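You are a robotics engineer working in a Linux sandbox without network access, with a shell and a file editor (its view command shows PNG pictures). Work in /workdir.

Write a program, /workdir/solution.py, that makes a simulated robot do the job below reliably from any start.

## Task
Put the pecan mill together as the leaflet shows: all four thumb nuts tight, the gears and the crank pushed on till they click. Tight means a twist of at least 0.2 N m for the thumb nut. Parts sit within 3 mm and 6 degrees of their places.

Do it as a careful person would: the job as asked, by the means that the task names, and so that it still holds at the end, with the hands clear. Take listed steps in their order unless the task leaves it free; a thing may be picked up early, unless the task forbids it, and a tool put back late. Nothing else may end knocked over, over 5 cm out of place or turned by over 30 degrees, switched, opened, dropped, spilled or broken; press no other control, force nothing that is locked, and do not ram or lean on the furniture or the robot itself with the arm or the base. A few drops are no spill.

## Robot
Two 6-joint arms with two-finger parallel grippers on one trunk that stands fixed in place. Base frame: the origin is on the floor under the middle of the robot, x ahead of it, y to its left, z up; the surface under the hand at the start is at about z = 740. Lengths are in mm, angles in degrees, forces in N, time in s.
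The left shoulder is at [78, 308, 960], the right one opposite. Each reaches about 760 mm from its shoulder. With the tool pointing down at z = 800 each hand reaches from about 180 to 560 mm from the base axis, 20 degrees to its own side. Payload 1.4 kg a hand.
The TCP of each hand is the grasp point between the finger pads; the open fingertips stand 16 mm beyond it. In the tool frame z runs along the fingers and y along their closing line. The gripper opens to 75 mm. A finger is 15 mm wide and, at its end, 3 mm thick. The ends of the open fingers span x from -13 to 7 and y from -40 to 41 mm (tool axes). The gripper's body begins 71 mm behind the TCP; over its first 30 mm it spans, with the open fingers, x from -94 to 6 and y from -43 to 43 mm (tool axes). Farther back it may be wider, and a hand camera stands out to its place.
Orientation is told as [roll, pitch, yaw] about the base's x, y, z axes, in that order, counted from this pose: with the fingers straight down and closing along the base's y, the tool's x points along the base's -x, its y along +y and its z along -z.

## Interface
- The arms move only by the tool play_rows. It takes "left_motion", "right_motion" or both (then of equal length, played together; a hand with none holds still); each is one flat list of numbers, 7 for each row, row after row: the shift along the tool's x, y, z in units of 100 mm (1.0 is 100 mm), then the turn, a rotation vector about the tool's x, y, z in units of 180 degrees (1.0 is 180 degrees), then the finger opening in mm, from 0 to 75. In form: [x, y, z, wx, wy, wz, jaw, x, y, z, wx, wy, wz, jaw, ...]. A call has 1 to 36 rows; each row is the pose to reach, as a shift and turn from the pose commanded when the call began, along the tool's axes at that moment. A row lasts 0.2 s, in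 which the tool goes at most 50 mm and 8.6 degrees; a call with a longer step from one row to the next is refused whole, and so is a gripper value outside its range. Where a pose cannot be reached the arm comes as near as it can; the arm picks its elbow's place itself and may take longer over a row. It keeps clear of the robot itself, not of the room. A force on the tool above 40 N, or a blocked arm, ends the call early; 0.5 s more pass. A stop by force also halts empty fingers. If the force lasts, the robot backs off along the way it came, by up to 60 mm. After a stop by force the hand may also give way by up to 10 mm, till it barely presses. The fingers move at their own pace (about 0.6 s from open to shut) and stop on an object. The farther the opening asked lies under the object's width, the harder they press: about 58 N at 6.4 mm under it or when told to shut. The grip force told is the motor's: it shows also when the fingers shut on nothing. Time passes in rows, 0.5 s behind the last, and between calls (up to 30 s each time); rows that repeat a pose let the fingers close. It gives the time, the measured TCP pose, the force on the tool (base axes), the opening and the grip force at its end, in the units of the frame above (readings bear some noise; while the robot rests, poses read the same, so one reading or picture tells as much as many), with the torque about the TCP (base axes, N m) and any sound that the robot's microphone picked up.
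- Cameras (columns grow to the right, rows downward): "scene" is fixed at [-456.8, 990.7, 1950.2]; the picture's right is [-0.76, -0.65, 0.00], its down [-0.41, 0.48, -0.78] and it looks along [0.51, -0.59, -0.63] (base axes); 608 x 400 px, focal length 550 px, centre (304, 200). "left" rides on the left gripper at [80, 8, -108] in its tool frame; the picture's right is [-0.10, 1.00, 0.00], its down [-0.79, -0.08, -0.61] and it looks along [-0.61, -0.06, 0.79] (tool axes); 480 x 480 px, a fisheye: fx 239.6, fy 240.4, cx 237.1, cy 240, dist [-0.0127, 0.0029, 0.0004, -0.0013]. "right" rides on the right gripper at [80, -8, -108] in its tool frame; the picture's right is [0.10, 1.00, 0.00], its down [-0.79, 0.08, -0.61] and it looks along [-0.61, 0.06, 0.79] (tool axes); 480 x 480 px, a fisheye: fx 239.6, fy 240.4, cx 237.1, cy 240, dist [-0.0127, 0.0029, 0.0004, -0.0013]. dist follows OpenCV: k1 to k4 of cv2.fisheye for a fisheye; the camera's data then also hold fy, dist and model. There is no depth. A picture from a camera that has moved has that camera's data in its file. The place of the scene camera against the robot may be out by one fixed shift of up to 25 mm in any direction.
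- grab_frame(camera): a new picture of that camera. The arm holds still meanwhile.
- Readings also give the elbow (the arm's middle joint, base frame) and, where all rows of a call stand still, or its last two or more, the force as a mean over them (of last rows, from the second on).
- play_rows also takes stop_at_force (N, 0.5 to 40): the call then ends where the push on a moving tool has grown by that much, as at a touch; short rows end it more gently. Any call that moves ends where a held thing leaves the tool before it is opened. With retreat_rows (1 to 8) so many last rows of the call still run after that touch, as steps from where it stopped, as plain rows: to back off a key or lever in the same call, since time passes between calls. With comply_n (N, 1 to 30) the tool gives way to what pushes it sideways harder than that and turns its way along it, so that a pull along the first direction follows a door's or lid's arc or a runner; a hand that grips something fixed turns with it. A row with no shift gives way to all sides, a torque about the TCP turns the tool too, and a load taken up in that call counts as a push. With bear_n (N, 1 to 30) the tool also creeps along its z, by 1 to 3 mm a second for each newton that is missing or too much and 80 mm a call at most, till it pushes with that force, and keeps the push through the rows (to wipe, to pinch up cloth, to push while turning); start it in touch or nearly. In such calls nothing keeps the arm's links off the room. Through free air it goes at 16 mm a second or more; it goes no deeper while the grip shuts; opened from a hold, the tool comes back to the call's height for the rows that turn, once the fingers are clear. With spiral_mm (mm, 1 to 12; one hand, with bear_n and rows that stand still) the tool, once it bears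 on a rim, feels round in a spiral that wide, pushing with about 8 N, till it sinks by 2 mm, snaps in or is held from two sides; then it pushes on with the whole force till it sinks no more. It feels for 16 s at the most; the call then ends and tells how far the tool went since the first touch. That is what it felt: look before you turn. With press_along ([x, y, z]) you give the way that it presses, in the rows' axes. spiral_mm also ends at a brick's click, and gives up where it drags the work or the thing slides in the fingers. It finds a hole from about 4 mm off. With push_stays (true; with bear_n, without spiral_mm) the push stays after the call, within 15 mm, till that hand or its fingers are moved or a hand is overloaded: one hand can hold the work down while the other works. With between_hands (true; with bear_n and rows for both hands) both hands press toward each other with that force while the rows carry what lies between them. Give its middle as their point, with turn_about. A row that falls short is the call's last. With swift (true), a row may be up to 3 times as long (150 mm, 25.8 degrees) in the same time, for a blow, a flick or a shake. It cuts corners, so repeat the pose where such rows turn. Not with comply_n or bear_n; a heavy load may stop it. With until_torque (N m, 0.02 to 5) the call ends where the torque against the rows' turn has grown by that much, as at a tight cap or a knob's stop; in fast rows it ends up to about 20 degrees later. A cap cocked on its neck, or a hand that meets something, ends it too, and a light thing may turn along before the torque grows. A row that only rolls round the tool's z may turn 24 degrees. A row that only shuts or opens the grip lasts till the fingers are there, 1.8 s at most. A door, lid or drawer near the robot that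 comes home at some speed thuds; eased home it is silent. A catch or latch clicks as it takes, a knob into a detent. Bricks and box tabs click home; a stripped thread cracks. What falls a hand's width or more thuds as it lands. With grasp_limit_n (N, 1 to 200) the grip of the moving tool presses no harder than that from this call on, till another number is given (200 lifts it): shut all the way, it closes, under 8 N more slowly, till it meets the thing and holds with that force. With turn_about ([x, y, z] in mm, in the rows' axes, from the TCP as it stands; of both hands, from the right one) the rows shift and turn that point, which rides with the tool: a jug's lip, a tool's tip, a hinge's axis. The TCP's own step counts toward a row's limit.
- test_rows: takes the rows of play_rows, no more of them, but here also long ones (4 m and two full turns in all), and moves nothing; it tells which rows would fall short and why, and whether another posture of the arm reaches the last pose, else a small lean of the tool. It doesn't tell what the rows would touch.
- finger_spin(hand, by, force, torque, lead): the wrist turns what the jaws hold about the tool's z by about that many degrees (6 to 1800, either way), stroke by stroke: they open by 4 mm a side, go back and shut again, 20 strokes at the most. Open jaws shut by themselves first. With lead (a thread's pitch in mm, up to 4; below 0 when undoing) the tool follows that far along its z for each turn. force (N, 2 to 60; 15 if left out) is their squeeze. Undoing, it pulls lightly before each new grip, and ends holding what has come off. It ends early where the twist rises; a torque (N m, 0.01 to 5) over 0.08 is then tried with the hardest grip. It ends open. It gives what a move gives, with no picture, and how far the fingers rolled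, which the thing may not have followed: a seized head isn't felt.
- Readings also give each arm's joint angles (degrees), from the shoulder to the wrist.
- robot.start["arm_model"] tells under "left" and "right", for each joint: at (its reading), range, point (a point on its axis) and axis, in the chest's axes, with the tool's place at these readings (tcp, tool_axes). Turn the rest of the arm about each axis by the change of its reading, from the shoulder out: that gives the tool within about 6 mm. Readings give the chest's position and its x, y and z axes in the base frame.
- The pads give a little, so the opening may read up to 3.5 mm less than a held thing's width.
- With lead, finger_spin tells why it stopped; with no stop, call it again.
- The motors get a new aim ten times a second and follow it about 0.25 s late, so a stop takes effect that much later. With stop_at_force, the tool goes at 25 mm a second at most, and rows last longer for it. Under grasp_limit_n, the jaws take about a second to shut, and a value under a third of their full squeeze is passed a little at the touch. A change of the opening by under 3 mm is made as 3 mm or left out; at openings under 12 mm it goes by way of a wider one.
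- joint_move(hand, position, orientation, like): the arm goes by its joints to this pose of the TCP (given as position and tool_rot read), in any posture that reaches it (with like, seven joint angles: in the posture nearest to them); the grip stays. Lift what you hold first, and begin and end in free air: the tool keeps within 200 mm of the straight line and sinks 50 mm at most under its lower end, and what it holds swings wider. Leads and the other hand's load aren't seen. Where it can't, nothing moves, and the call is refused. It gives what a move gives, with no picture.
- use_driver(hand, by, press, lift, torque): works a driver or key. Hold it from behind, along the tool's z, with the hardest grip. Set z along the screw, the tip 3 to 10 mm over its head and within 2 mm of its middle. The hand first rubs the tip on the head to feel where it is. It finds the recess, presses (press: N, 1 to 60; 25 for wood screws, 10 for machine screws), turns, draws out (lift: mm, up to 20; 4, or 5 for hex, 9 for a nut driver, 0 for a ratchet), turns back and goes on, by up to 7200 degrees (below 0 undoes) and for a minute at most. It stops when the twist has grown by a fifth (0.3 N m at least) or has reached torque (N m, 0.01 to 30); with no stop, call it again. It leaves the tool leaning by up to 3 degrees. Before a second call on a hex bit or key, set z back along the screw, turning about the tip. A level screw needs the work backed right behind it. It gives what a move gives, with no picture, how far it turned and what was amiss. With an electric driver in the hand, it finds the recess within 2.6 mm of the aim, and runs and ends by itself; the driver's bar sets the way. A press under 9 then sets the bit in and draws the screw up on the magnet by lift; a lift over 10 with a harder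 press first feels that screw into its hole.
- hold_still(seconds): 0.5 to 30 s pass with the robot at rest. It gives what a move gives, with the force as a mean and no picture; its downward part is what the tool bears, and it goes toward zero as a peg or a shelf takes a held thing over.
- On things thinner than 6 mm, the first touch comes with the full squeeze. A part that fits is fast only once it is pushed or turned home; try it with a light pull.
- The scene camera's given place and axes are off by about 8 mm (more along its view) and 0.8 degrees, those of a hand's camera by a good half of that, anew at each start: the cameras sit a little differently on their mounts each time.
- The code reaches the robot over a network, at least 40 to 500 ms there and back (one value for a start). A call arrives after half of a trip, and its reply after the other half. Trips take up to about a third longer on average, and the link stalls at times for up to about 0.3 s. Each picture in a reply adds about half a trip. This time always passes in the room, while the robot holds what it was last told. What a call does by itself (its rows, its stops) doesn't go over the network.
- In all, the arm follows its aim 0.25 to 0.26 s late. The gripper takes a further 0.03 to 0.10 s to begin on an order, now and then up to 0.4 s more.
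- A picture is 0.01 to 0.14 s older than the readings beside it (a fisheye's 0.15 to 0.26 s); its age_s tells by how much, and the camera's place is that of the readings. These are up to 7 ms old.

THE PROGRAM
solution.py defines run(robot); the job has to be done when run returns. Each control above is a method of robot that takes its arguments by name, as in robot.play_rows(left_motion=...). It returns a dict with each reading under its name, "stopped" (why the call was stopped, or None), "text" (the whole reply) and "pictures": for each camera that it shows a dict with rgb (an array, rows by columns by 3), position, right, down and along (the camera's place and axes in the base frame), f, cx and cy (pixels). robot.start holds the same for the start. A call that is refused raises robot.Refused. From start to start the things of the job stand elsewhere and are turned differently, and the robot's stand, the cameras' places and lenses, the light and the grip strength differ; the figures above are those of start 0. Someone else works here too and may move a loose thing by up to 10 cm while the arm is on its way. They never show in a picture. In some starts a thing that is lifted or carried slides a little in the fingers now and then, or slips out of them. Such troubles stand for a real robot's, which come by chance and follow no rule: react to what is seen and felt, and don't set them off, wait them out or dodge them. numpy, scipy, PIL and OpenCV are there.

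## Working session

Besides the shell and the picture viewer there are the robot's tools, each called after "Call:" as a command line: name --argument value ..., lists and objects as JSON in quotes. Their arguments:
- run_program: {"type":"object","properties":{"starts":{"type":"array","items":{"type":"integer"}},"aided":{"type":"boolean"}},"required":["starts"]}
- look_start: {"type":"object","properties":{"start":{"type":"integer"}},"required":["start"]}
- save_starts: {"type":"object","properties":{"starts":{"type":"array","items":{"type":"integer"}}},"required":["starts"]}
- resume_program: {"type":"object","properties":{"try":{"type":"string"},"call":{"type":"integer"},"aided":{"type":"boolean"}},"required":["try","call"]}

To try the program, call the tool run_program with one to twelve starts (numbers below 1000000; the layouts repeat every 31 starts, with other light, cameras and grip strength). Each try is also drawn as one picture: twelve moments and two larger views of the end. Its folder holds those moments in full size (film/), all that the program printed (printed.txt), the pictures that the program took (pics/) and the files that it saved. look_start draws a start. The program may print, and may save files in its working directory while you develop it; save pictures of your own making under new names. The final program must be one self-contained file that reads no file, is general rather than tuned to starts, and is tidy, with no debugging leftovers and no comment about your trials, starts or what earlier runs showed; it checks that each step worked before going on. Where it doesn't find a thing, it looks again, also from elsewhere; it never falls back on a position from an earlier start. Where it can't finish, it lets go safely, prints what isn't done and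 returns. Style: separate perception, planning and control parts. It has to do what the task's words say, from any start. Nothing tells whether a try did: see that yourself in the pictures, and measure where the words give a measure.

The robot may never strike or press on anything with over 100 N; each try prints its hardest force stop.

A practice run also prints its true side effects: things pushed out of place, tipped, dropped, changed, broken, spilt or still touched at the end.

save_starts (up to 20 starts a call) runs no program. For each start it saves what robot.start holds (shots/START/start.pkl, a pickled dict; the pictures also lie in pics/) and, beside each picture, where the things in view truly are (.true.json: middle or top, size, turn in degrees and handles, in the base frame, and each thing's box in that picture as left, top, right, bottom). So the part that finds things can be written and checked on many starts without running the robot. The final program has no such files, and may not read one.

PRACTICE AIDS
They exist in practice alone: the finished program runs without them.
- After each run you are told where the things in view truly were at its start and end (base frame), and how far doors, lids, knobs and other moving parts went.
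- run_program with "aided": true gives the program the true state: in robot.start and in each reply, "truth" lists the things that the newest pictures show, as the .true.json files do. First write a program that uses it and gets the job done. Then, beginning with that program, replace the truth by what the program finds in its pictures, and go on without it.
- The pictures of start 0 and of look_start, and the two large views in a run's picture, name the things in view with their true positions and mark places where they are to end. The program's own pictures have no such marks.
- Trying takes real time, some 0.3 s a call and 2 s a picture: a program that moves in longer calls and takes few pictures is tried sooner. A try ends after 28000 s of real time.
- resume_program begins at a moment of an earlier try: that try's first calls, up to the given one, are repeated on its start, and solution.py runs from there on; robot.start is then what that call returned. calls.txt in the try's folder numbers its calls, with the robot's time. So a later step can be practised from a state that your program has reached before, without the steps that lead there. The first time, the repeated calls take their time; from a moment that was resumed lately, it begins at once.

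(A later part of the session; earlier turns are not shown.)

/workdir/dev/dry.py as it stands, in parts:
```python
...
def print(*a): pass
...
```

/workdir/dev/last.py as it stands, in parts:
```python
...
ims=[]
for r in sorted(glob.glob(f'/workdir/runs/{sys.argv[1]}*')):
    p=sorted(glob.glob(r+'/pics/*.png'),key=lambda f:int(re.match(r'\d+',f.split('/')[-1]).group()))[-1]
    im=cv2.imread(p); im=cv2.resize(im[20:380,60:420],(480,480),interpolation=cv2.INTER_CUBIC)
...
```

Call:
run_program --starts '[215,216,217,218,219,220,221,225,228,230,233,245]' --aided false

```text
start 215: the program ran to its end; ended at 3461 s after 1261 calls; force stops 0; side effects: none; picture: runs/049_start215/film.png
truly, at the start (base frame, mm): mill frame middle [465.0, 106.0, 824.0], turned -93.0 degrees; catch box middle [354.0, 274.0, 762.0], turned 80.0 degrees; white bearing middle [274.0, 510.0, 752.0], turned 170.0 degrees; blue bearing middle [314.0, 171.0, 757.0], turned 15.0 degrees; white bearing middle [347.0, 393.0, 758.0], turned -92.0 degrees; blue bearing middle [527.0, 496.0, 757.0], turned 88.0 degrees; black roller middle [621.0, 359.0, 769.0], turned -95.0 degrees; silver roller middle [607.0, 292.0, 769.0], turned -95.0 degrees; hopper middle [432.0, -145.0, 770.0], turned -92.0 degrees; finger guard middle [266.0, -314.0, 762.0], turned -161.0 degrees; hopper lid middle [412.0, -410.0, 758.0], turned 4.0 degrees; black gear middle [251.0, 45.0, 750.0], turned -77.0 degrees; brass gear middle [288.0, -128.0, 750.0], turned 42.0 degrees; crank middle [410.0, -297.0, 751.0], turned 145.0 degrees; thumb nut middle [603.0, 10.0, 748.0], turned -167.0 degrees; thumb nut middle [342.0, -298.0, 748.0], turned -38.0 degrees
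truly, at the end (base frame, mm): mill frame middle [485.0, 179.0, 824.0], turned -119.0 degrees; catch box middle [469.0, 187.0, 770.0], turned -119.0 degrees; blue bearing middle [451.0, 198.0, 872.0], turned 61.0 degrees; hopper middle [488.0, 176.0, 920.0], turned -119.0 degrees; hopper lid middle [490.0, 176.0, 961.0], turned 61.0 degrees; black gear middle [443.0, 226.0, 854.0], turned -120.0 degrees; brass gear middle [423.0, 190.0, 854.0], turned -119.0 degrees; crank middle [393.0, 206.0, 826.0], turned -119.0 degrees; thumb nut middle [415.0, 134.0, 903.0], turned 177.0 degrees; thumb nut middle [488.0, 263.0, 903.0], turned -73.0 degrees; thumb nut middle [564.0, 219.0, 903.0], turned 139.0 degrees; thumb nut middle [492.0, 90.0, 903.0], turned -148.0 degrees; tasting dish middle [310.0, -535.0, 749.0], turned -90.0 degrees; bearing rack middle [372.0, 392.0, 747.0], turned -92.0 degrees; tasting dish middle [310.0, -630.0, 749.0], turned -90.0 degrees; tasting dish middle [410.0, -539.0, 749.0], turned -90.0 degrees
Trying again: the black roller does not go in.
Trying again: the left arm stopped: stopped in row 5 (left hand): the held thing left the tool; the commanded pose is now the measured one.
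The mill is put together.

start 216: the program ran to its end; ended at 3053 s after 1053 calls; force stops 0; side effects: none; picture: runs/049_start216/film.png
truly, at the start (base frame, mm): mill frame middle [539.0, 85.0, 824.0], turned -76.0 degrees; catch box middle [331.0, 224.0, 762.0], turned -50.0 degrees; white bearing middle [309.0, 100.0, 752.0], turned -75.0 degrees; blue bearing middle [437.0, 364.0, 763.0], turned -90.0 degrees; white bearing middle [372.0, 514.0, 752.0], turned -48.0 degrees; blue bearing middle [472.0, 257.0, 757.0], turned 117.0 degrees; black roller middle [587.0, 337.0, 769.0], turned -86.0 degrees; silver roller middle [583.0, 269.0, 769.0], turned -86.0 degrees; hopper middle [505.0, -104.0, 770.0], turned 175.0 degrees; finger guard middle [355.0, -370.0, 762.0], turned -51.0 degrees; hopper lid middle [420.0, -234.0, 758.0], turned 80.0 degrees; black gear middle [353.0, -91.0, 750.0], turned -48.0 degrees; brass gear middle [367.0, -6.0, 750.0], turned -179.0 degrees; crank middle [536.0, -226.0, 751.0], turned -149.0 degrees; thumb nut middle [282.0, -110.0, 748.0], turned -40.0 degrees; thumb nut middle [526.0, -305.0, 748.0], turned 80.0 degrees
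truly, at the end (base frame, mm): mill frame middle [385.0, 198.0, 824.0], turned -29.0 degrees; catch box middle [375.0, 182.0, 770.0], turned -29.0 degrees; blue bearing middle [366.0, 164.0, 872.0], turned -29.0 degrees; hopper middle [388.0, 202.0, 920.0], turned 151.0 degrees; hopper lid middle [388.0, 201.0, 961.0], turned 151.0 degrees; black gear middle [338.0, 155.0, 854.0], turned 151.0 degrees; brass gear middle [373.0, 136.0, 854.0], turned 150.0 degrees; crank middle [357.0, 106.0, 826.0], turned -29.0 degrees; thumb nut middle [343.0, 276.0, 903.0], turned -56.0 degrees; thumb nut middle [431.0, 128.0, 903.0], turned 80.0 degrees; thumb nut middle [301.0, 199.0, 903.0], turned -39.0 degrees; tasting dish middle [360.0, -585.0, 749.0], turned -90.0 degrees; end cap middle [360.0, 673.0, 757.0], turned -90.0 degrees; bearing rack middle [411.0, 363.0, 747.0], turned -90.0 degrees; tasting dish middle [360.0, -680.0, 749.0], turned -90.0 degrees; tasting dish middle [460.0, -589.0, 749.0], turned -90.0 degrees
Trying again: the brass gear is not where it was.
The mill is put together.

start 217: the program ran to its end; ended at 3342 s after 1300 calls; force stops 0; side effects: none; picture: runs/049_start217/film.png
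truly, at the start (base frame, mm): mill frame middle [518.0, -6.0, 824.0], turned -93.0 degrees; catch box middle [355.0, 104.0, 762.0], turned 64.0 degrees; white bearing middle [284.0, 263.0, 752.0], turned -79.0 degrees; blue bearing middle [719.0, 88.0, 757.0], turned 103.0 degrees; white bearing middle [464.0, 430.0, 752.0], turned -142.0 degrees; blue bearing middle [670.0, 309.0, 757.0], turned -163.0 degrees; black roller middle [571.0, 215.0, 769.0], turned -90.0 degrees; silver roller middle [563.0, 147.0, 769.0], turned -90.0 degrees; hopper middle [577.0, -276.0, 770.0], turned -83.0 degrees; finger guard middle [300.0, -464.0, 762.0], turned -144.0 degrees; hopper lid middle [534.0, -494.0, 758.0], turned -57.0 degrees; black gear middle [316.0, -135.0, 750.0], turned -157.0 degrees; brass gear middle [457.0, -384.0, 750.0], turned 122.0 degrees; crank middle [349.0, -328.0, 751.0], turned 116.0 degrees; thumb nut middle [674.0, 11.0, 748.0], turned 155.0 degrees; thumb nut middle [356.0, -35.0, 748.0], turned 56.0 degrees
truly, at the end (base frame, mm): mill frame middle [397.0, -122.0, 824.0], turned -151.0 degrees; catch box middle [388.0, -107.0, 770.0], turned -151.0 degrees; blue bearing middle [420.0, -166.0, 872.0], turned -151.0 degrees; white bearing middle [421.0, -166.0, 842.0], turned -151.0 degrees; blue bearing middle [378.0, -88.0, 872.0], turned 29.0 degrees; black roller middle [413.0, -110.0, 854.0], turned 28.0 degrees; silver roller middle [374.0, -122.0, 854.0], turned 29.0 degrees; hopper middle [399.0, -127.0, 920.0], turned -151.0 degrees; hopper lid middle [399.0, -125.0, 961.0], turned 29.0 degrees; black gear middle [386.0, -60.0, 854.0], turned 28.0 degrees; brass gear middle [350.0, -80.0, 854.0], turned -151.0 degrees; crank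 middle [334.0, -50.0, 826.0], turned -151.0 degrees; thumb nut middle [313.0, -124.0, 903.0], turned 69.0 degrees; thumb nut middle [443.0, -52.0, 903.0], turned -178.0 degrees; thumb nut middle [485.0, -129.0, 903.0], turned -125.0 degrees; thumb nut middle [356.0, -201.0, 903.0], turned -8.0 degrees
Trying again: there is no room for the thumb nut.
Trying again: there is no room for the thumb nut.
Trying again: there is no room for the thumb nut.
Trying again: the right arm stopped: stopped in row 6 (right hand): the held thing left the tool; the commanded pose is now the measured one.
Trying again: the hopper sits askew in the right hand.
Trying again: the black gear sits askew in the left hand.
The mill is put together.

start 218: the program ran to its end; ended at 3478 s after 1372 calls; force stops 0; side effects: none; picture: runs/049_start218/film.png
truly, at the start (base frame, mm): mill frame middle [615.0, 24.0, 824.0], turned 90.0 degrees; catch box middle [407.0, 173.0, 762.0], turned -96.0 degrees; white bearing middle [390.0, 409.0, 752.0], turned -157.0 degrees; blue bearing middle [476.0, 387.0, 745.0], turned 2.0 degrees; white bearing middle [450.0, 1.0, 752.0], turned 158.0 degrees; blue bearing middle [593.0, 372.0, 757.0], turned -1.0 degrees; black roller middle [700.0, 284.0, 769.0], turned -85.0 degrees; silver roller middle [698.0, 216.0, 769.0], turned -85.0 degrees; hopper middle [632.0, -216.0, 770.0], turned -79.0 degrees; finger guard middle [511.0, -141.0, 762.0], turned 101.0 degrees; hopper lid middle [501.0, -409.0, 758.0], turned -67.0 degrees; black gear middle [443.0, -65.0, 750.0], turned 130.0 degrees; brass gear middle [398.0, -383.0, 750.0], turned 125.0 degrees; crank middle [419.0, -153.0, 751.0], turned 150.0 degrees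; thumb nut middle [387.0, 89.0, 748.0], turned 4.0 degrees; thumb nut middle [349.0, -170.0, 748.0], turned 114.0 degrees
truly, at the end (base frame, mm): mill frame middle [433.0, 148.0, 824.0], turned 0.0 degrees; white bearing middle [433.0, 198.0, 842.0], turned 180.0 degrees; blue bearing middle [433.0, 109.0, 872.0], turned 180.0 degrees; blue bearing middle [433.0, 198.0, 872.0], turned 0.0 degrees; black roller middle [413.0, 146.0, 854.0], turned -1.0 degrees; silver roller middle [453.0, 137.0, 854.0], turned 0.0 degrees; hopper middle [431.0, 155.0, 920.0], turned 0.0 degrees; finger guard middle [432.0, 155.0, 917.0], turned 90.0 degrees; hopper lid middle [431.0, 155.0, 961.0], turned -1.0 degrees; black gear middle [412.0, 89.0, 854.0], turned 0.0 degrees; brass gear middle [452.0, 89.0, 854.0], turned 0.0 degrees; crank middle [453.0, 55.0, 826.0], turned 0.0 degrees; thumb nut middle [359.0, 198.0, 903.0], turned -116.0 degrees; thumb nut middle [507.0, 197.0, 903.0], turned 143.0 degrees; thumb nut middle [506.0, 109.0, 903.0], turned 79.0 degrees; thumb nut middle [358.0, 110.0, 903.0], turned 34.0 degrees
Trying again: the fingers have missed the silver roller.
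Trying again: the thumb nut does not come tight.
Trying again: the thumb nut does not come tight.
Trying again: the thumb nut does not come tight.
Trying again: the thumb nut does not come tight.
Trying again: the fingers have missed the finger guard.
Trying again: the fingers have missed the finger guard.
Trying again: the fingers have missed the finger guard.
The mill is put together.

start 219: the program ran to its end; ended at 1078 s after 460 calls; force stops 2, the hardest at 45 N; side effects: none; picture: runs/049_start219/film.png
truly, at the start (base frame, mm): mill frame middle [400.0, 46.0, 824.0], turned -29.0 degrees; catch box middle [327.0, 228.0, 762.0], turned -76.0 degrees; white bearing middle [173.0, 321.0, 752.0], turned -68.0 degrees; blue bearing middle [343.0, 502.0, 757.0], turned 9.0 degrees; white bearing middle [204.0, 468.0, 752.0], turned 25.0 degrees; blue bearing middle [545.0, 416.0, 757.0], turned -87.0 degrees; black roller middle [557.0, 313.0, 769.0], turned -120.0 degrees; silver roller middle [516.0, 258.0, 769.0], turned -120.0 degrees; hopper middle [335.0, -174.0, 770.0], turned -97.0 degrees; finger guard middle [307.0, -453.0, 762.0], turned 123.0 degrees; hopper lid middle [483.0, -433.0, 758.0], turned -41.0 degrees; black gear middle [242.0, -328.0, 750.0], turned -174.0 degrees; brass gear middle [342.0, -334.0, 750.0], turned -103.0 degrees; crank middle [190.0, 116.0, 751.0], turned 133.0 degrees; thumb nut middle [226.0, -171.0, 748.0], turned -165.0 degrees; thumb nut middle [243.0, -19.0, 748.0], turned -143.0 degrees
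truly, at the end (base frame, mm): mill frame middle [374.0, 97.0, 824.0], turned 16.0 degrees; catch box middle [378.0, 79.0, 770.0], turned 16.0 degrees; blue bearing middle [344.0, 506.0, 745.0], turned 19.0 degrees; blue bearing middle [361.0, 144.0, 872.0], turned -164.0 degrees; hopper middle [335.0, -174.0, 770.0], turned -97.0 degrees; finger guard middle [307.0, -453.0, 762.0], turned 123.0 degrees; hopper lid middle [483.0, -433.0, 758.0], turned -41.0 degrees; black gear middle [242.0, -328.0, 750.0], turned -174.0 degrees; brass gear middle [342.0, -334.0, 750.0], turned -103.0 degrees; crank middle [190.0, 116.0, 751.0], turned 133.0 degrees; thumb nut middle [226.0, -171.0, 748.0], turned -165.0 degrees; thumb nut middle [243.0, -19.0, 748.0], turned -143.0 degrees; thumb nut middle [218.0, -254.0, 748.0], turned 134.0 degrees; thumb nut middle [489.0, -289.0, 748.0], turned -40.0 degrees; tasting dish middle [260.0, -585.0, 749.0], turned -90.0 degrees; bearing rack middle [345.0, 369.0, 747.0], turned -84.0 degrees
Trying again: the left arm stopped: stopped in row 1 (left hand): the force on the tool passed its limit at 45 N (the readings are from after the stop); the commanded pose is now the measured one.
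Trying again: the left arm stopped: stopped in row 1 (left hand): the force on the tool passed its limit at 40 N (the readings are from after the stop); the commanded pose is now the measured one.
Trying again: the fingers have missed the white bearing.
Trying again: the blue bearing lies a little elsewhere.
Trying again: the fingers have missed the blue bearing.
Trying again: the fingers have missed the blue bearing.
Trying again: the fingers have missed the blue bearing.
Trying again: the blue bearing lies a little elsewhere.
Trying again: the blue bearing lies a little elsewhere.
Trying again: the fingers have missed the blue bearing.
Trying again: the fingers have missed the blue bearing.
Trying again: the blue bearing lies a little elsewhere.
Trying again: the fingers have missed the blue bearing.
Trying again: the blue bearing lies a little elsewhere.
Trying again: the fingers have missed the blue bearing.
Trying again: the fingers have missed the blue bearing.
Trying again: the fingers have missed the blue bearing.
Giving up: the fingers have missed the blue bearing. Not done: putting the blue bearing in; putting the hopper in; putting the thumb nut in; tightening the thumb nut; putting the thumb nut in; tightening the thumb nut; putting the thumb nut in; tightening the thumb nut; putting the thumb nut in; tightening the thumb nut; putting the black gear in; putting the brass gear in; putting the crank in; putting the finger guard in; putting the hopper lid in.

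start 220: the program ran to its end; ended at 3033 s after 1115 calls; force stops 0; side effects: none; picture: runs/049_start220/film.png
truly, at the start (base frame, mm): mill frame middle [455.0, 20.0, 824.0], turned -90.0 degrees; catch box middle [343.0, 209.0, 762.0], turned -95.0 degrees; white bearing middle [229.0, 214.0, 752.0], turned -78.0 degrees; blue bearing middle [273.0, 50.0, 757.0], turned -44.0 degrees; white bearing middle [311.0, 116.0, 752.0], turned 179.0 degrees; blue bearing middle [605.0, -31.0, 757.0], turned -165.0 degrees; black roller middle [621.0, 207.0, 769.0], turned -83.0 degrees; silver roller middle [620.0, 139.0, 769.0], turned -83.0 degrees; hopper middle [484.0, -216.0, 770.0], turned -84.0 degrees; finger guard middle [349.0, -438.0, 762.0], turned 10.0 degrees; hopper lid middle [478.0, -435.0, 758.0], turned -168.0 degrees; black gear middle [283.0, -219.0, 750.0], turned -43.0 degrees; brass gear middle [341.0, -343.0, 750.0], turned -104.0 degrees; crank middle [326.0, -54.0, 751.0], turned 123.0 degrees; thumb nut middle [582.0, -133.0, 748.0], turned 173.0 degrees; thumb nut middle [384.0, -182.0, 748.0], turned 93.0 degrees
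truly, at the end (base frame, mm): mill frame middle [430.0, 69.0, 824.0], turned -137.0 degrees; catch box middle [417.0, 81.0, 770.0], turned -137.0 degrees; white bearing middle [403.0, 97.0, 842.0], turned -137.0 degrees; blue bearing middle [403.0, 98.0, 872.0], turned 43.0 degrees; blue bearing middle [464.0, 33.0, 872.0], turned -137.0 degrees; black roller middle [443.0, 85.0, 854.0], turned 43.0 degrees; hopper middle [433.0, 66.0, 920.0], turned -138.0 degrees; finger guard middle [433.0, 67.0, 917.0], turned 133.0 degrees; hopper lid middle [434.0, 66.0, 961.0], turned -137.0 degrees; black gear middle [404.0, 127.0, 854.0], turned 43.0 degrees; brass gear middle [374.0, 99.0, 854.0], turned -137.0 degrees; crank middle [352.0, 125.0, 826.0], turned -136.0 degrees; thumb nut middle [349.0, 47.0, 903.0], turned 151.0 degrees; thumb nut middle [518.0, 84.0, 903.0], turned 23.0 degrees; thumb nut middle [409.0, -17.0, 903.0], turned -148.0 degrees; end cap middle [310.0, 623.0, 757.0], turned -90.0 degrees
The mill is put together.

start 221: the program ran to its end; ended at 3707 s after 1347 calls; force stops 0; side effects: none; picture: runs/049_start221/film.png
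truly, at the start (base frame, mm): mill frame middle [531.0, -6.0, 824.0], turned 175.0 degrees; catch box middle [346.0, 169.0, 762.0], turned -73.0 degrees; white bearing middle [469.0, 161.0, 752.0], turned -22.0 degrees; blue bearing middle [354.0, 72.0, 757.0], turned 170.0 degrees; white bearing middle [358.0, -1.0, 752.0], turned 45.0 degrees; blue bearing middle [389.0, 383.0, 757.0], turned 111.0 degrees; black roller middle [649.0, 268.0, 769.0], turned -107.0 degrees; silver roller middle [621.0, 205.0, 769.0], turned -107.0 degrees; hopper middle [578.0, -195.0, 770.0], turned -90.0 degrees; finger guard middle [316.0, -379.0, 762.0], turned -57.0 degrees; hopper lid middle [540.0, -357.0, 758.0], turned 30.0 degrees; black gear middle [322.0, -153.0, 750.0], turned -13.0 degrees; brass gear middle [376.0, -304.0, 750.0], turned 21.0 degrees; crank middle [260.0, -264.0, 751.0], turned -68.0 degrees; thumb nut middle [421.0, -438.0, 748.0], turned -7.0 degrees; thumb nut middle [453.0, -179.0, 748.0], turned 64.0 degrees
truly, at the end (base frame, mm): mill frame middle [369.0, -25.0, 824.0], turned -180.0 degrees; catch box middle [369.0, -7.0, 770.0], turned -180.0 degrees; white bearing middle [368.0, -75.0, 842.0], turned 0.0 degrees; blue bearing middle [368.0, -75.0, 872.0], turned -180.0 degrees; white bearing middle [369.0, 13.0, 842.0], turned 0.0 degrees; blue bearing middle [369.0, 14.0, 872.0], turned -180.0 degrees; black roller middle [389.0, -22.0, 854.0], turned -1.0 degrees; hopper middle [368.0, -30.0, 920.0], turned 0.0 degrees; hopper lid middle [368.0, -30.0, 961.0], turned 1.0 degrees; black gear middle [390.0, 35.0, 854.0], turned -1.0 degrees; brass gear middle [349.0, 34.0, 854.0], turned 180.0 degrees; crank middle [348.0, 68.0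, 826.0], turned 179.0 degrees; thumb nut middle [443.0, -74.0, 903.0], turned 6.0 degrees; thumb nut middle [295.0, -75.0, 903.0], turned -19.0 degrees; thumb nut middle [294.0, 13.0, 903.0], turned -138.0 degrees; thumb nut middle [442.0, 14.0, 903.0], turned 96.0 degrees
Trying again: the thumb nut does not come tight.
Trying again: the thumb nut does not come tight.
Trying again: there is no place for the mill within reach.
Trying again: the thumb nut does not come tight.
Trying again: the thumb nut does not come tight.
Trying again: there is no place for the mill within reach.
Trying again: the thumb nut does not come tight.
Trying again: the thumb nut does not come tight.
Trying again: there is no place for the mill within reach.
The mill is put together.

start 225: the program ran to its end; ended at 3263 s after 1234 calls; force stops 0; side effects: none; picture: runs/049_start225/film.png
truly, at the start (base frame, mm): mill frame middle [640.0, 110.0, 824.0], turned -81.0 degrees; catch box middle [413.0, 304.0, 762.0], turned 86.0 degrees; white bearing middle [629.0, 448.0, 752.0], turned -75.0 degrees; blue bearing middle [545.0, 326.0, 757.0], turned -178.0 degrees; white bearing middle [480.0, 415.0, 758.0], turned -90.0 degrees; blue bearing middle [489.0, 515.0, 757.0], turned 75.0 degrees; black roller middle [694.0, 358.0, 769.0], turned -84.0 degrees; silver roller middle [692.0, 289.0, 769.0], turned -84.0 degrees; hopper middle [634.0, -132.0, 770.0], turned -87.0 degrees; finger guard middle [418.0, -316.0, 762.0], turned 59.0 degrees; hopper lid middle [672.0, -342.0, 758.0], turned 20.0 degrees; black gear middle [437.0, 217.0, 750.0], turned -69.0 degrees; brass gear middle [488.0, 127.0, 750.0], turned 18.0 degrees; crank middle [392.0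, 24.0, 751.0], turned 6.0 degrees; thumb nut middle [361.0, 216.0, 748.0], turned -10.0 degrees; thumb nut middle [429.0, -240.0, 748.0], turned 108.0 degrees
truly, at the end (base frame, mm): mill frame middle [481.0, 80.0, 824.0], turned -74.0 degrees; catch box middle [464.0, 73.0, 770.0], turned -74.0 degrees; blue bearing middle [443.0, 69.0, 872.0], turned -74.0 degrees; hopper middle [487.0, 82.0, 920.0], turned -74.0 degrees; hopper lid middle [487.0, 82.0, 961.0], turned 16.0 degrees; black gear middle [418.0, 84.0, 854.0], turned -75.0 degrees; brass gear middle [429.0, 45.0, 854.0], turned -74.0 degrees; crank middle [396.0, 37.0, 826.0], turned -74.0 degrees; thumb nut middle [508.0, 165.0, 903.0], turned 81.0 degrees; thumb nut middle [465.0, -2.0, 903.0], turned -46.0 degrees; thumb nut middle [423.0, 140.0, 903.0], turned -40.0 degrees; tasting dish middle [460.0, -535.0, 749.0], turned -90.0 degrees; tasting dish middle [460.0, -630.0, 749.0], turned -90.0 degrees; bearing rack middle [503.0, 415.0, 747.0], turned -89.0 degrees; tasting dish middle [560.0, -539.0, 749.0], turned -90.0 degrees; tasting dish middle [560.0, -634.0, 749.0], turned -90.0 degrees
Trying again: the white bearing lies a little elsewhere.
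Trying again: the black roller has slid in the fingers.
Trying again: the thumb nut sits askew in the left hand.
The mill is put together.

start 228: the program ran to its end; ended at 3177 s after 1112 calls; force stops 0; side effects: none; picture: runs/049_start228/film.png
truly, at the start (base frame, mm): mill frame middle [526.0, -18.0, 824.0], turned -75.0 degrees; catch box middle [306.0, 139.0, 762.0], turned -13.0 degrees; white bearing middle [403.0, -24.0, 752.0], turned 85.0 degrees; blue bearing middle [320.0, -53.0, 757.0], turned 100.0 degrees; white bearing middle [394.0, 78.0, 752.0], turned -93.0 degrees; blue bearing middle [401.0, 354.0, 757.0], turned -29.0 degrees; black roller middle [604.0, 248.0, 769.0], turned -94.0 degrees; silver roller middle [591.0, 181.0, 769.0], turned -94.0 degrees; hopper middle [596.0, -261.0, 770.0], turned -88.0 degrees; finger guard middle [325.0, -311.0, 762.0], turned -79.0 degrees; hopper lid middle [433.0, -278.0, 758.0], turned -153.0 degrees; black gear middle [444.0, -186.0, 750.0], turned -96.0 degrees; brass gear middle [389.0, -576.0, 750.0], turned -52.0 degrees; crank middle [295.0, -227.0, 751.0], turned -35.0 degrees; thumb nut middle [333.0, -151.0, 748.0], turned -120.0 degrees; thumb nut middle [515.0, -525.0, 748.0], turned 38.0 degrees
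truly, at the end (base frame, mm): mill frame middle [401.0, -93.0, 824.0], turned -151.0 degrees; catch box middle [391.0, -78.0, 770.0], turned -151.0 degrees; white bearing middle [426.0, -136.0, 842.0], turned 29.0 degrees; blue bearing middle [425.0, -136.0, 872.0], turned -151.0 degrees; white bearing middle [382.0, -60.0, 842.0], turned 30.0 degrees; blue bearing middle [381.0, -59.0, 872.0], turned 29.0 degrees; black roller middle [417.0, -81.0, 854.0], turned 30.0 degrees; silver roller middle [378.0, -93.0, 854.0], turned 30.0 degrees; hopper middle [404.0, -97.0, 920.0], turned -151.0 degrees; finger guard middle [404.0, -96.0, 917.0], turned 28.0 degrees; hopper lid middle [404.0, -97.0, 961.0], turned -151.0 degrees; black gear middle [388.0, -32.0, 854.0], turned -150.0 degrees; brass gear middle [353.0, -51.0, 854.0], turned -150.0 degrees; crank middle [335.0, -23.0, 826.0], turned -150.0 degrees; thumb nut middle [361.0, -172.0, 903.0], turned 173.0 degrees; thumb nut middle [317.0, -95.0, 903.0], turned 41.0 degrees
Trying again: the right arm stopped: stopped in row 6 (right hand): the held thing left the tool; the commanded pose is now the measured one.
The mill is put together.

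start 230: the program ran to its end; ended at 2784 s after 1083 calls; force stops 0; side effects: none; picture: runs/049_start230/film.png
truly, at the start (base frame, mm): mill frame middle [503.0, 101.0, 824.0], turned -92.0 degrees; catch box middle [409.0, 279.0, 762.0], turned 84.0 degrees; white bearing middle [451.0, 537.0, 752.0], turned -77.0 degrees; blue bearing middle [668.0, 392.0, 757.0], turned -146.0 degrees; white bearing middle [437.0, 402.0, 758.0], turned -88.0 degrees; blue bearing middle [602.0, 499.0, 757.0], turned 91.0 degrees; black roller middle [719.0, 288.0, 769.0], turned -73.0 degrees; silver roller middle [730.0, 220.0, 769.0], turned -73.0 degrees; hopper middle [593.0, -171.0, 770.0], turned -84.0 degrees; finger guard middle [335.0, -264.0, 762.0], turned -39.0 degrees; hopper lid middle [432.0, -384.0, 758.0], turned -138.0 degrees; black gear middle [372.0, 100.0, 750.0], turned -151.0 degrees; brass gear middle [409.0, -241.0, 750.0], turned 90.0 degrees; crank middle [374.0, -65.0, 751.0], turned -34.0 degrees; thumb nut middle [379.0, 184.0, 748.0], turned -14.0 degrees; thumb nut middle [628.0, 83.0, 748.0], turned 8.0 degrees
truly, at the end (base frame, mm): mill frame middle [450.0, 237.0, 824.0], turned 0.0 degrees; catch box middle [451.0, 219.0, 770.0], turned 0.0 degrees; white bearing middle [451.0, 287.0, 842.0], turned 179.0 degrees; blue bearing middle [451.0, 287.0, 872.0], turned 179.0 degrees; blue bearing middle [449.0, 198.0, 872.0], turned 0.0 degrees; black roller middle [430.0, 234.0, 854.0], turned -2.0 degrees; silver roller middle [469.0, 225.0, 854.0], turned 178.0 degrees; hopper middle [450.0, 242.0, 920.0], turned 0.0 degrees; hopper lid middle [450.0, 243.0, 961.0], turned 179.0 degrees; black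 gear middle [428.0, 177.0, 854.0], turned -2.0 degrees; brass gear middle [468.0, 177.0, 854.0], turned -2.0 degrees; crank middle [468.0, 143.0, 826.0], turned -2.0 degrees; thumb nut middle [376.0, 287.0, 903.0], turned 5.0 degrees; thumb nut middle [524.0, 198.0, 903.0], turned -78.0 degrees; thumb nut middle [524.0, 286.0, 903.0], turned 27.0 degrees; thumb nut middle [376.0, 199.0, 903.0], turned 19.0 degrees
Trying again: the hopper lid lies a little elsewhere.
The mill is put together.

start 233: the program ran to its end; ended at 1263 s after 535 calls; force stops 1, the hardest at 40 N; side effects: none; picture: runs/049_start233/film.png
truly, at the start (base frame, mm): mill frame middle [526.0, 61.0, 824.0], turned 100.0 degrees; catch box middle [348.0, 85.0, 762.0], turned 144.0 degrees; white bearing middle [483.0, 258.0, 752.0], turned -107.0 degrees; blue bearing middle [586.0, 445.0, 757.0], turned -5.0 degrees; white bearing middle [377.0, 212.0, 752.0], turned -94.0 degrees; blue bearing middle [589.0, 412.0, 757.0], turned -176.0 degrees; black roller middle [675.0, 311.0, 769.0], turned -69.0 degrees; silver roller middle [691.0, 244.0, 769.0], turned -69.0 degrees; hopper middle [532.0, -191.0, 770.0], turned -100.0 degrees; finger guard middle [423.0, -349.0, 762.0], turned 125.0 degrees; hopper lid middle [544.0, -462.0, 758.0], turned 24.0 degrees; black gear middle [410.0, -117.0, 750.0], turned -175.0 degrees; brass gear middle [336.0, -58.0, 750.0], turned 95.0 degrees; crank middle [310.0, -176.0, 751.0], turned 29.0 degrees; thumb nut middle [406.0, -59.0, 748.0], turned 175.0 degrees; thumb nut middle [540.0, -363.0, 748.0], turned 104.0 degrees
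truly, at the end (base frame, mm): mill frame middle [391.0, -99.0, 824.0], turned 149.0 degrees; catch box middle [400.0, -84.0, 770.0], turned 149.0 degrees; white bearing middle [483.0, 256.0, 752.0], turned -112.0 degrees; blue bearing middle [586.0, 445.0, 757.0], turned -5.0 degrees; white bearing middle [366.0, -142.0, 842.0], turned -31.0 degrees; blue bearing middle [589.0, 412.0, 757.0], turned -176.0 degrees; black roller middle [675.0, 311.0, 769.0], turned -69.0 degrees; silver roller middle [691.0, 244.0, 769.0], turned -69.0 degrees; hopper middle [579.0, -188.0, 770.0], turned -121.0 degrees; finger guard middle [423.0, -349.0, 762.0], turned 125.0 degrees; hopper lid middle [544.0, -462.0, 758.0], turned 24.0 degrees; black gear middle [358.0, -315.0, 750.0], turned 65.0 degrees; brass gear middle [344.0, 89.0, 750.0], turned 81.0 degrees; crank middle [555.0, 266.0, 751.0], turned 6.0 degrees; thumb nut middle [445.0, -252.0, 748.0], turned -169.0 degrees; thumb nut middle [540.0, -363.0, 748.0], turned 104.0 degrees
Trying again: the catch box sits askew in the right hand.
Trying again: the left arm stopped: stopped in row 3 (left hand): the held thing left the tool; the commanded pose is now the measured one.
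Trying again: the fingers have missed the white bearing.
Trying again: the fingers have missed the white bearing.
Trying again: the fingers have missed the white bearing.
Trying again: the fingers have missed the white bearing.
Trying again: the fingers have missed the white bearing.
Trying again: the left arm stopped: stopped in row 1 (left hand): the force on the tool passed its limit at 40 N (the readings are from after the stop); the commanded pose is now the measured one.
Trying again: the white bearing lies a little elsewhere.
Trying again: the fingers have missed the white bearing.
Trying again: the fingers have missed the white bearing.
Trying again: the white bearing lies a little elsewhere.
Trying again: the fingers have missed the white bearing.
Trying again: the fingers have missed the white bearing.
Giving up: the fingers have missed the white bearing. Not done: putting the white bearing in; putting the black roller in; putting the silver roller in; putting the blue bearing in; putting the blue bearing in; putting the hopper in; putting the thumb nut in; tightening the thumb nut; putting the thumb nut in; tightening the thumb nut; putting the thumb nut in; tightening the thumb nut; putting the thumb nut in; tightening the thumb nut; putting the black gear in; putting the brass gear in; putting the crank in; putting the finger guard in; putting the hopper lid in.

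start 245: the program ran to its end; ended at 3172 s after 1211 calls; force stops 0; side effects: none; picture: runs/049_start245/film.png
truly, at the start (base frame, mm): mill frame middle [454.0, 3.0, 824.0], turned -91.0 degrees; catch box middle [273.0, 127.0, 762.0], turned 6.0 degrees; white bearing middle [465.0, 313.0, 752.0], turned -129.0 degrees; blue bearing middle [269.0, 410.0, 757.0], turned 76.0 degrees; white bearing middle [280.0, 265.0, 758.0], turned -90.0 degrees; blue bearing middle [607.0, -29.0, 757.0], turned 135.0 degrees; black roller middle [471.0, 215.0, 769.0], turned -90.0 degrees; silver roller middle [463.0, 147.0, 769.0], turned -90.0 degrees; hopper middle [455.0, -232.0, 770.0], turned -91.0 degrees; finger guard middle [237.0, -489.0, 762.0], turned 124.0 degrees; hopper lid middle [390.0, -427.0, 758.0], turned 43.0 degrees; black gear middle [254.0, -117.0, 750.0], turned 52.0 degrees; brass gear middle [236.0, -236.0, 750.0], turned 139.0 degrees; crank middle [263.0, -364.0, 751.0], turned 158.0 degrees; thumb nut middle [352.0, 1.0, 748.0], turned 179.0 degrees; thumb nut middle [271.0, -6.0, 748.0], turned -37.0 degrees
truly, at the end (base frame, mm): mill frame middle [400.0, -199.0, 824.0], turned -151.0 degrees; catch box middle [391.0, -183.0, 770.0], turned -151.0 degrees; white bearing middle [424.0, -243.0, 842.0], turned 29.0 degrees; blue bearing middle [381.0, -165.0, 872.0], turned -151.0 degrees; black roller middle [416.0, -187.0, 854.0], turned 28.0 degrees; silver roller middle [377.0, -199.0, 854.0], turned -151.0 degrees; hopper middle [401.0, -205.0, 920.0], turned -151.0 degrees; hopper lid middle [402.0, -204.0, 961.0], turned 29.0 degrees; black gear middle [389.0, -137.0, 854.0], turned 29.0 degrees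; brass gear middle [353.0, -156.0, 854.0], turned -151.0 degrees; crank middle [336.0, -127.0, 826.0], turned -151.0 degrees; thumb nut middle [488.0, -207.0, 903.0], turned 132.0 degrees; thumb nut middle [316.0, -200.0, 903.0], turned 68.0 degrees; thumb nut middle [446.0, -130.0, 903.0], turned 43.0 degrees; thumb nut middle [358.0, -278.0, 903.0], turned 3.0 degrees; tasting dish middle [260.0, -685.0, 749.0], turned -90.0 degrees
Trying again: the black roller is not where it was.
Trying again: the black roller is not where it was.
Trying again: the thumb nut is not where it was.
Trying again: the right arm stopped: stopped in row 5 (right hand): the held thing left the tool; the commanded pose is now the measured one.
Trying again: the right arm stopped: stopped in row 5 (right hand): the held thing left the tool; the commanded pose is now the measured one.
Trying again: the right arm stopped: stopped in row 4 (right hand): the held thing left the tool; the commanded pose is now the measured one.
The mill is put together.
```

```bash
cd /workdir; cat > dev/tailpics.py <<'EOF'
# tailpics.py run first count cols [step]: montage of a clean run's pictures (negative first counts from the end)
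import sys,glob,re,cv2,numpy as np
r=glob.glob(f'/workdir/runs/{sys.argv[1]}*')[0]; a,n,c=map(int,sys.argv[2:5]); st=int(sys.argv[5]) if len(sys.argv)>5 else 1
ps=sorted(glob.glob(r+'/pics/*.png'),key=lambda f:int(re.match(r'\d+',f.split('/')[-1]).group())); print(len(ps))
ims=[]
for p in ps[a:][::st][:n]:
    im=cv2.resize(cv2.imread(p)[30:400,55:425],(1900//c,)*2,interpolation=cv2.INTER_AREA)
    cv2.putText(im,f'{ps.index(p)} '+p.split('/')[-1][:-4],(5,20),0,0.6,(0,255,255),2); ims.append(im)
while len(ims)%c: ims.append(ims[0]*0)
cv2.imwrite('/workdir/v/t.jpg',np.vstack([np.hstack(ims[k:k+c]) for k in range(0,len(ims),c)]))
EOF
python3 dev/tailpics.py 049_start219 -30 30 6; cp v/t.jpg v/t219.jpg; python3 dev/tailpics.py 049_start233 -30 30 6; cp v/t.jpg v/t233.jpg
```

```text
109
134
```

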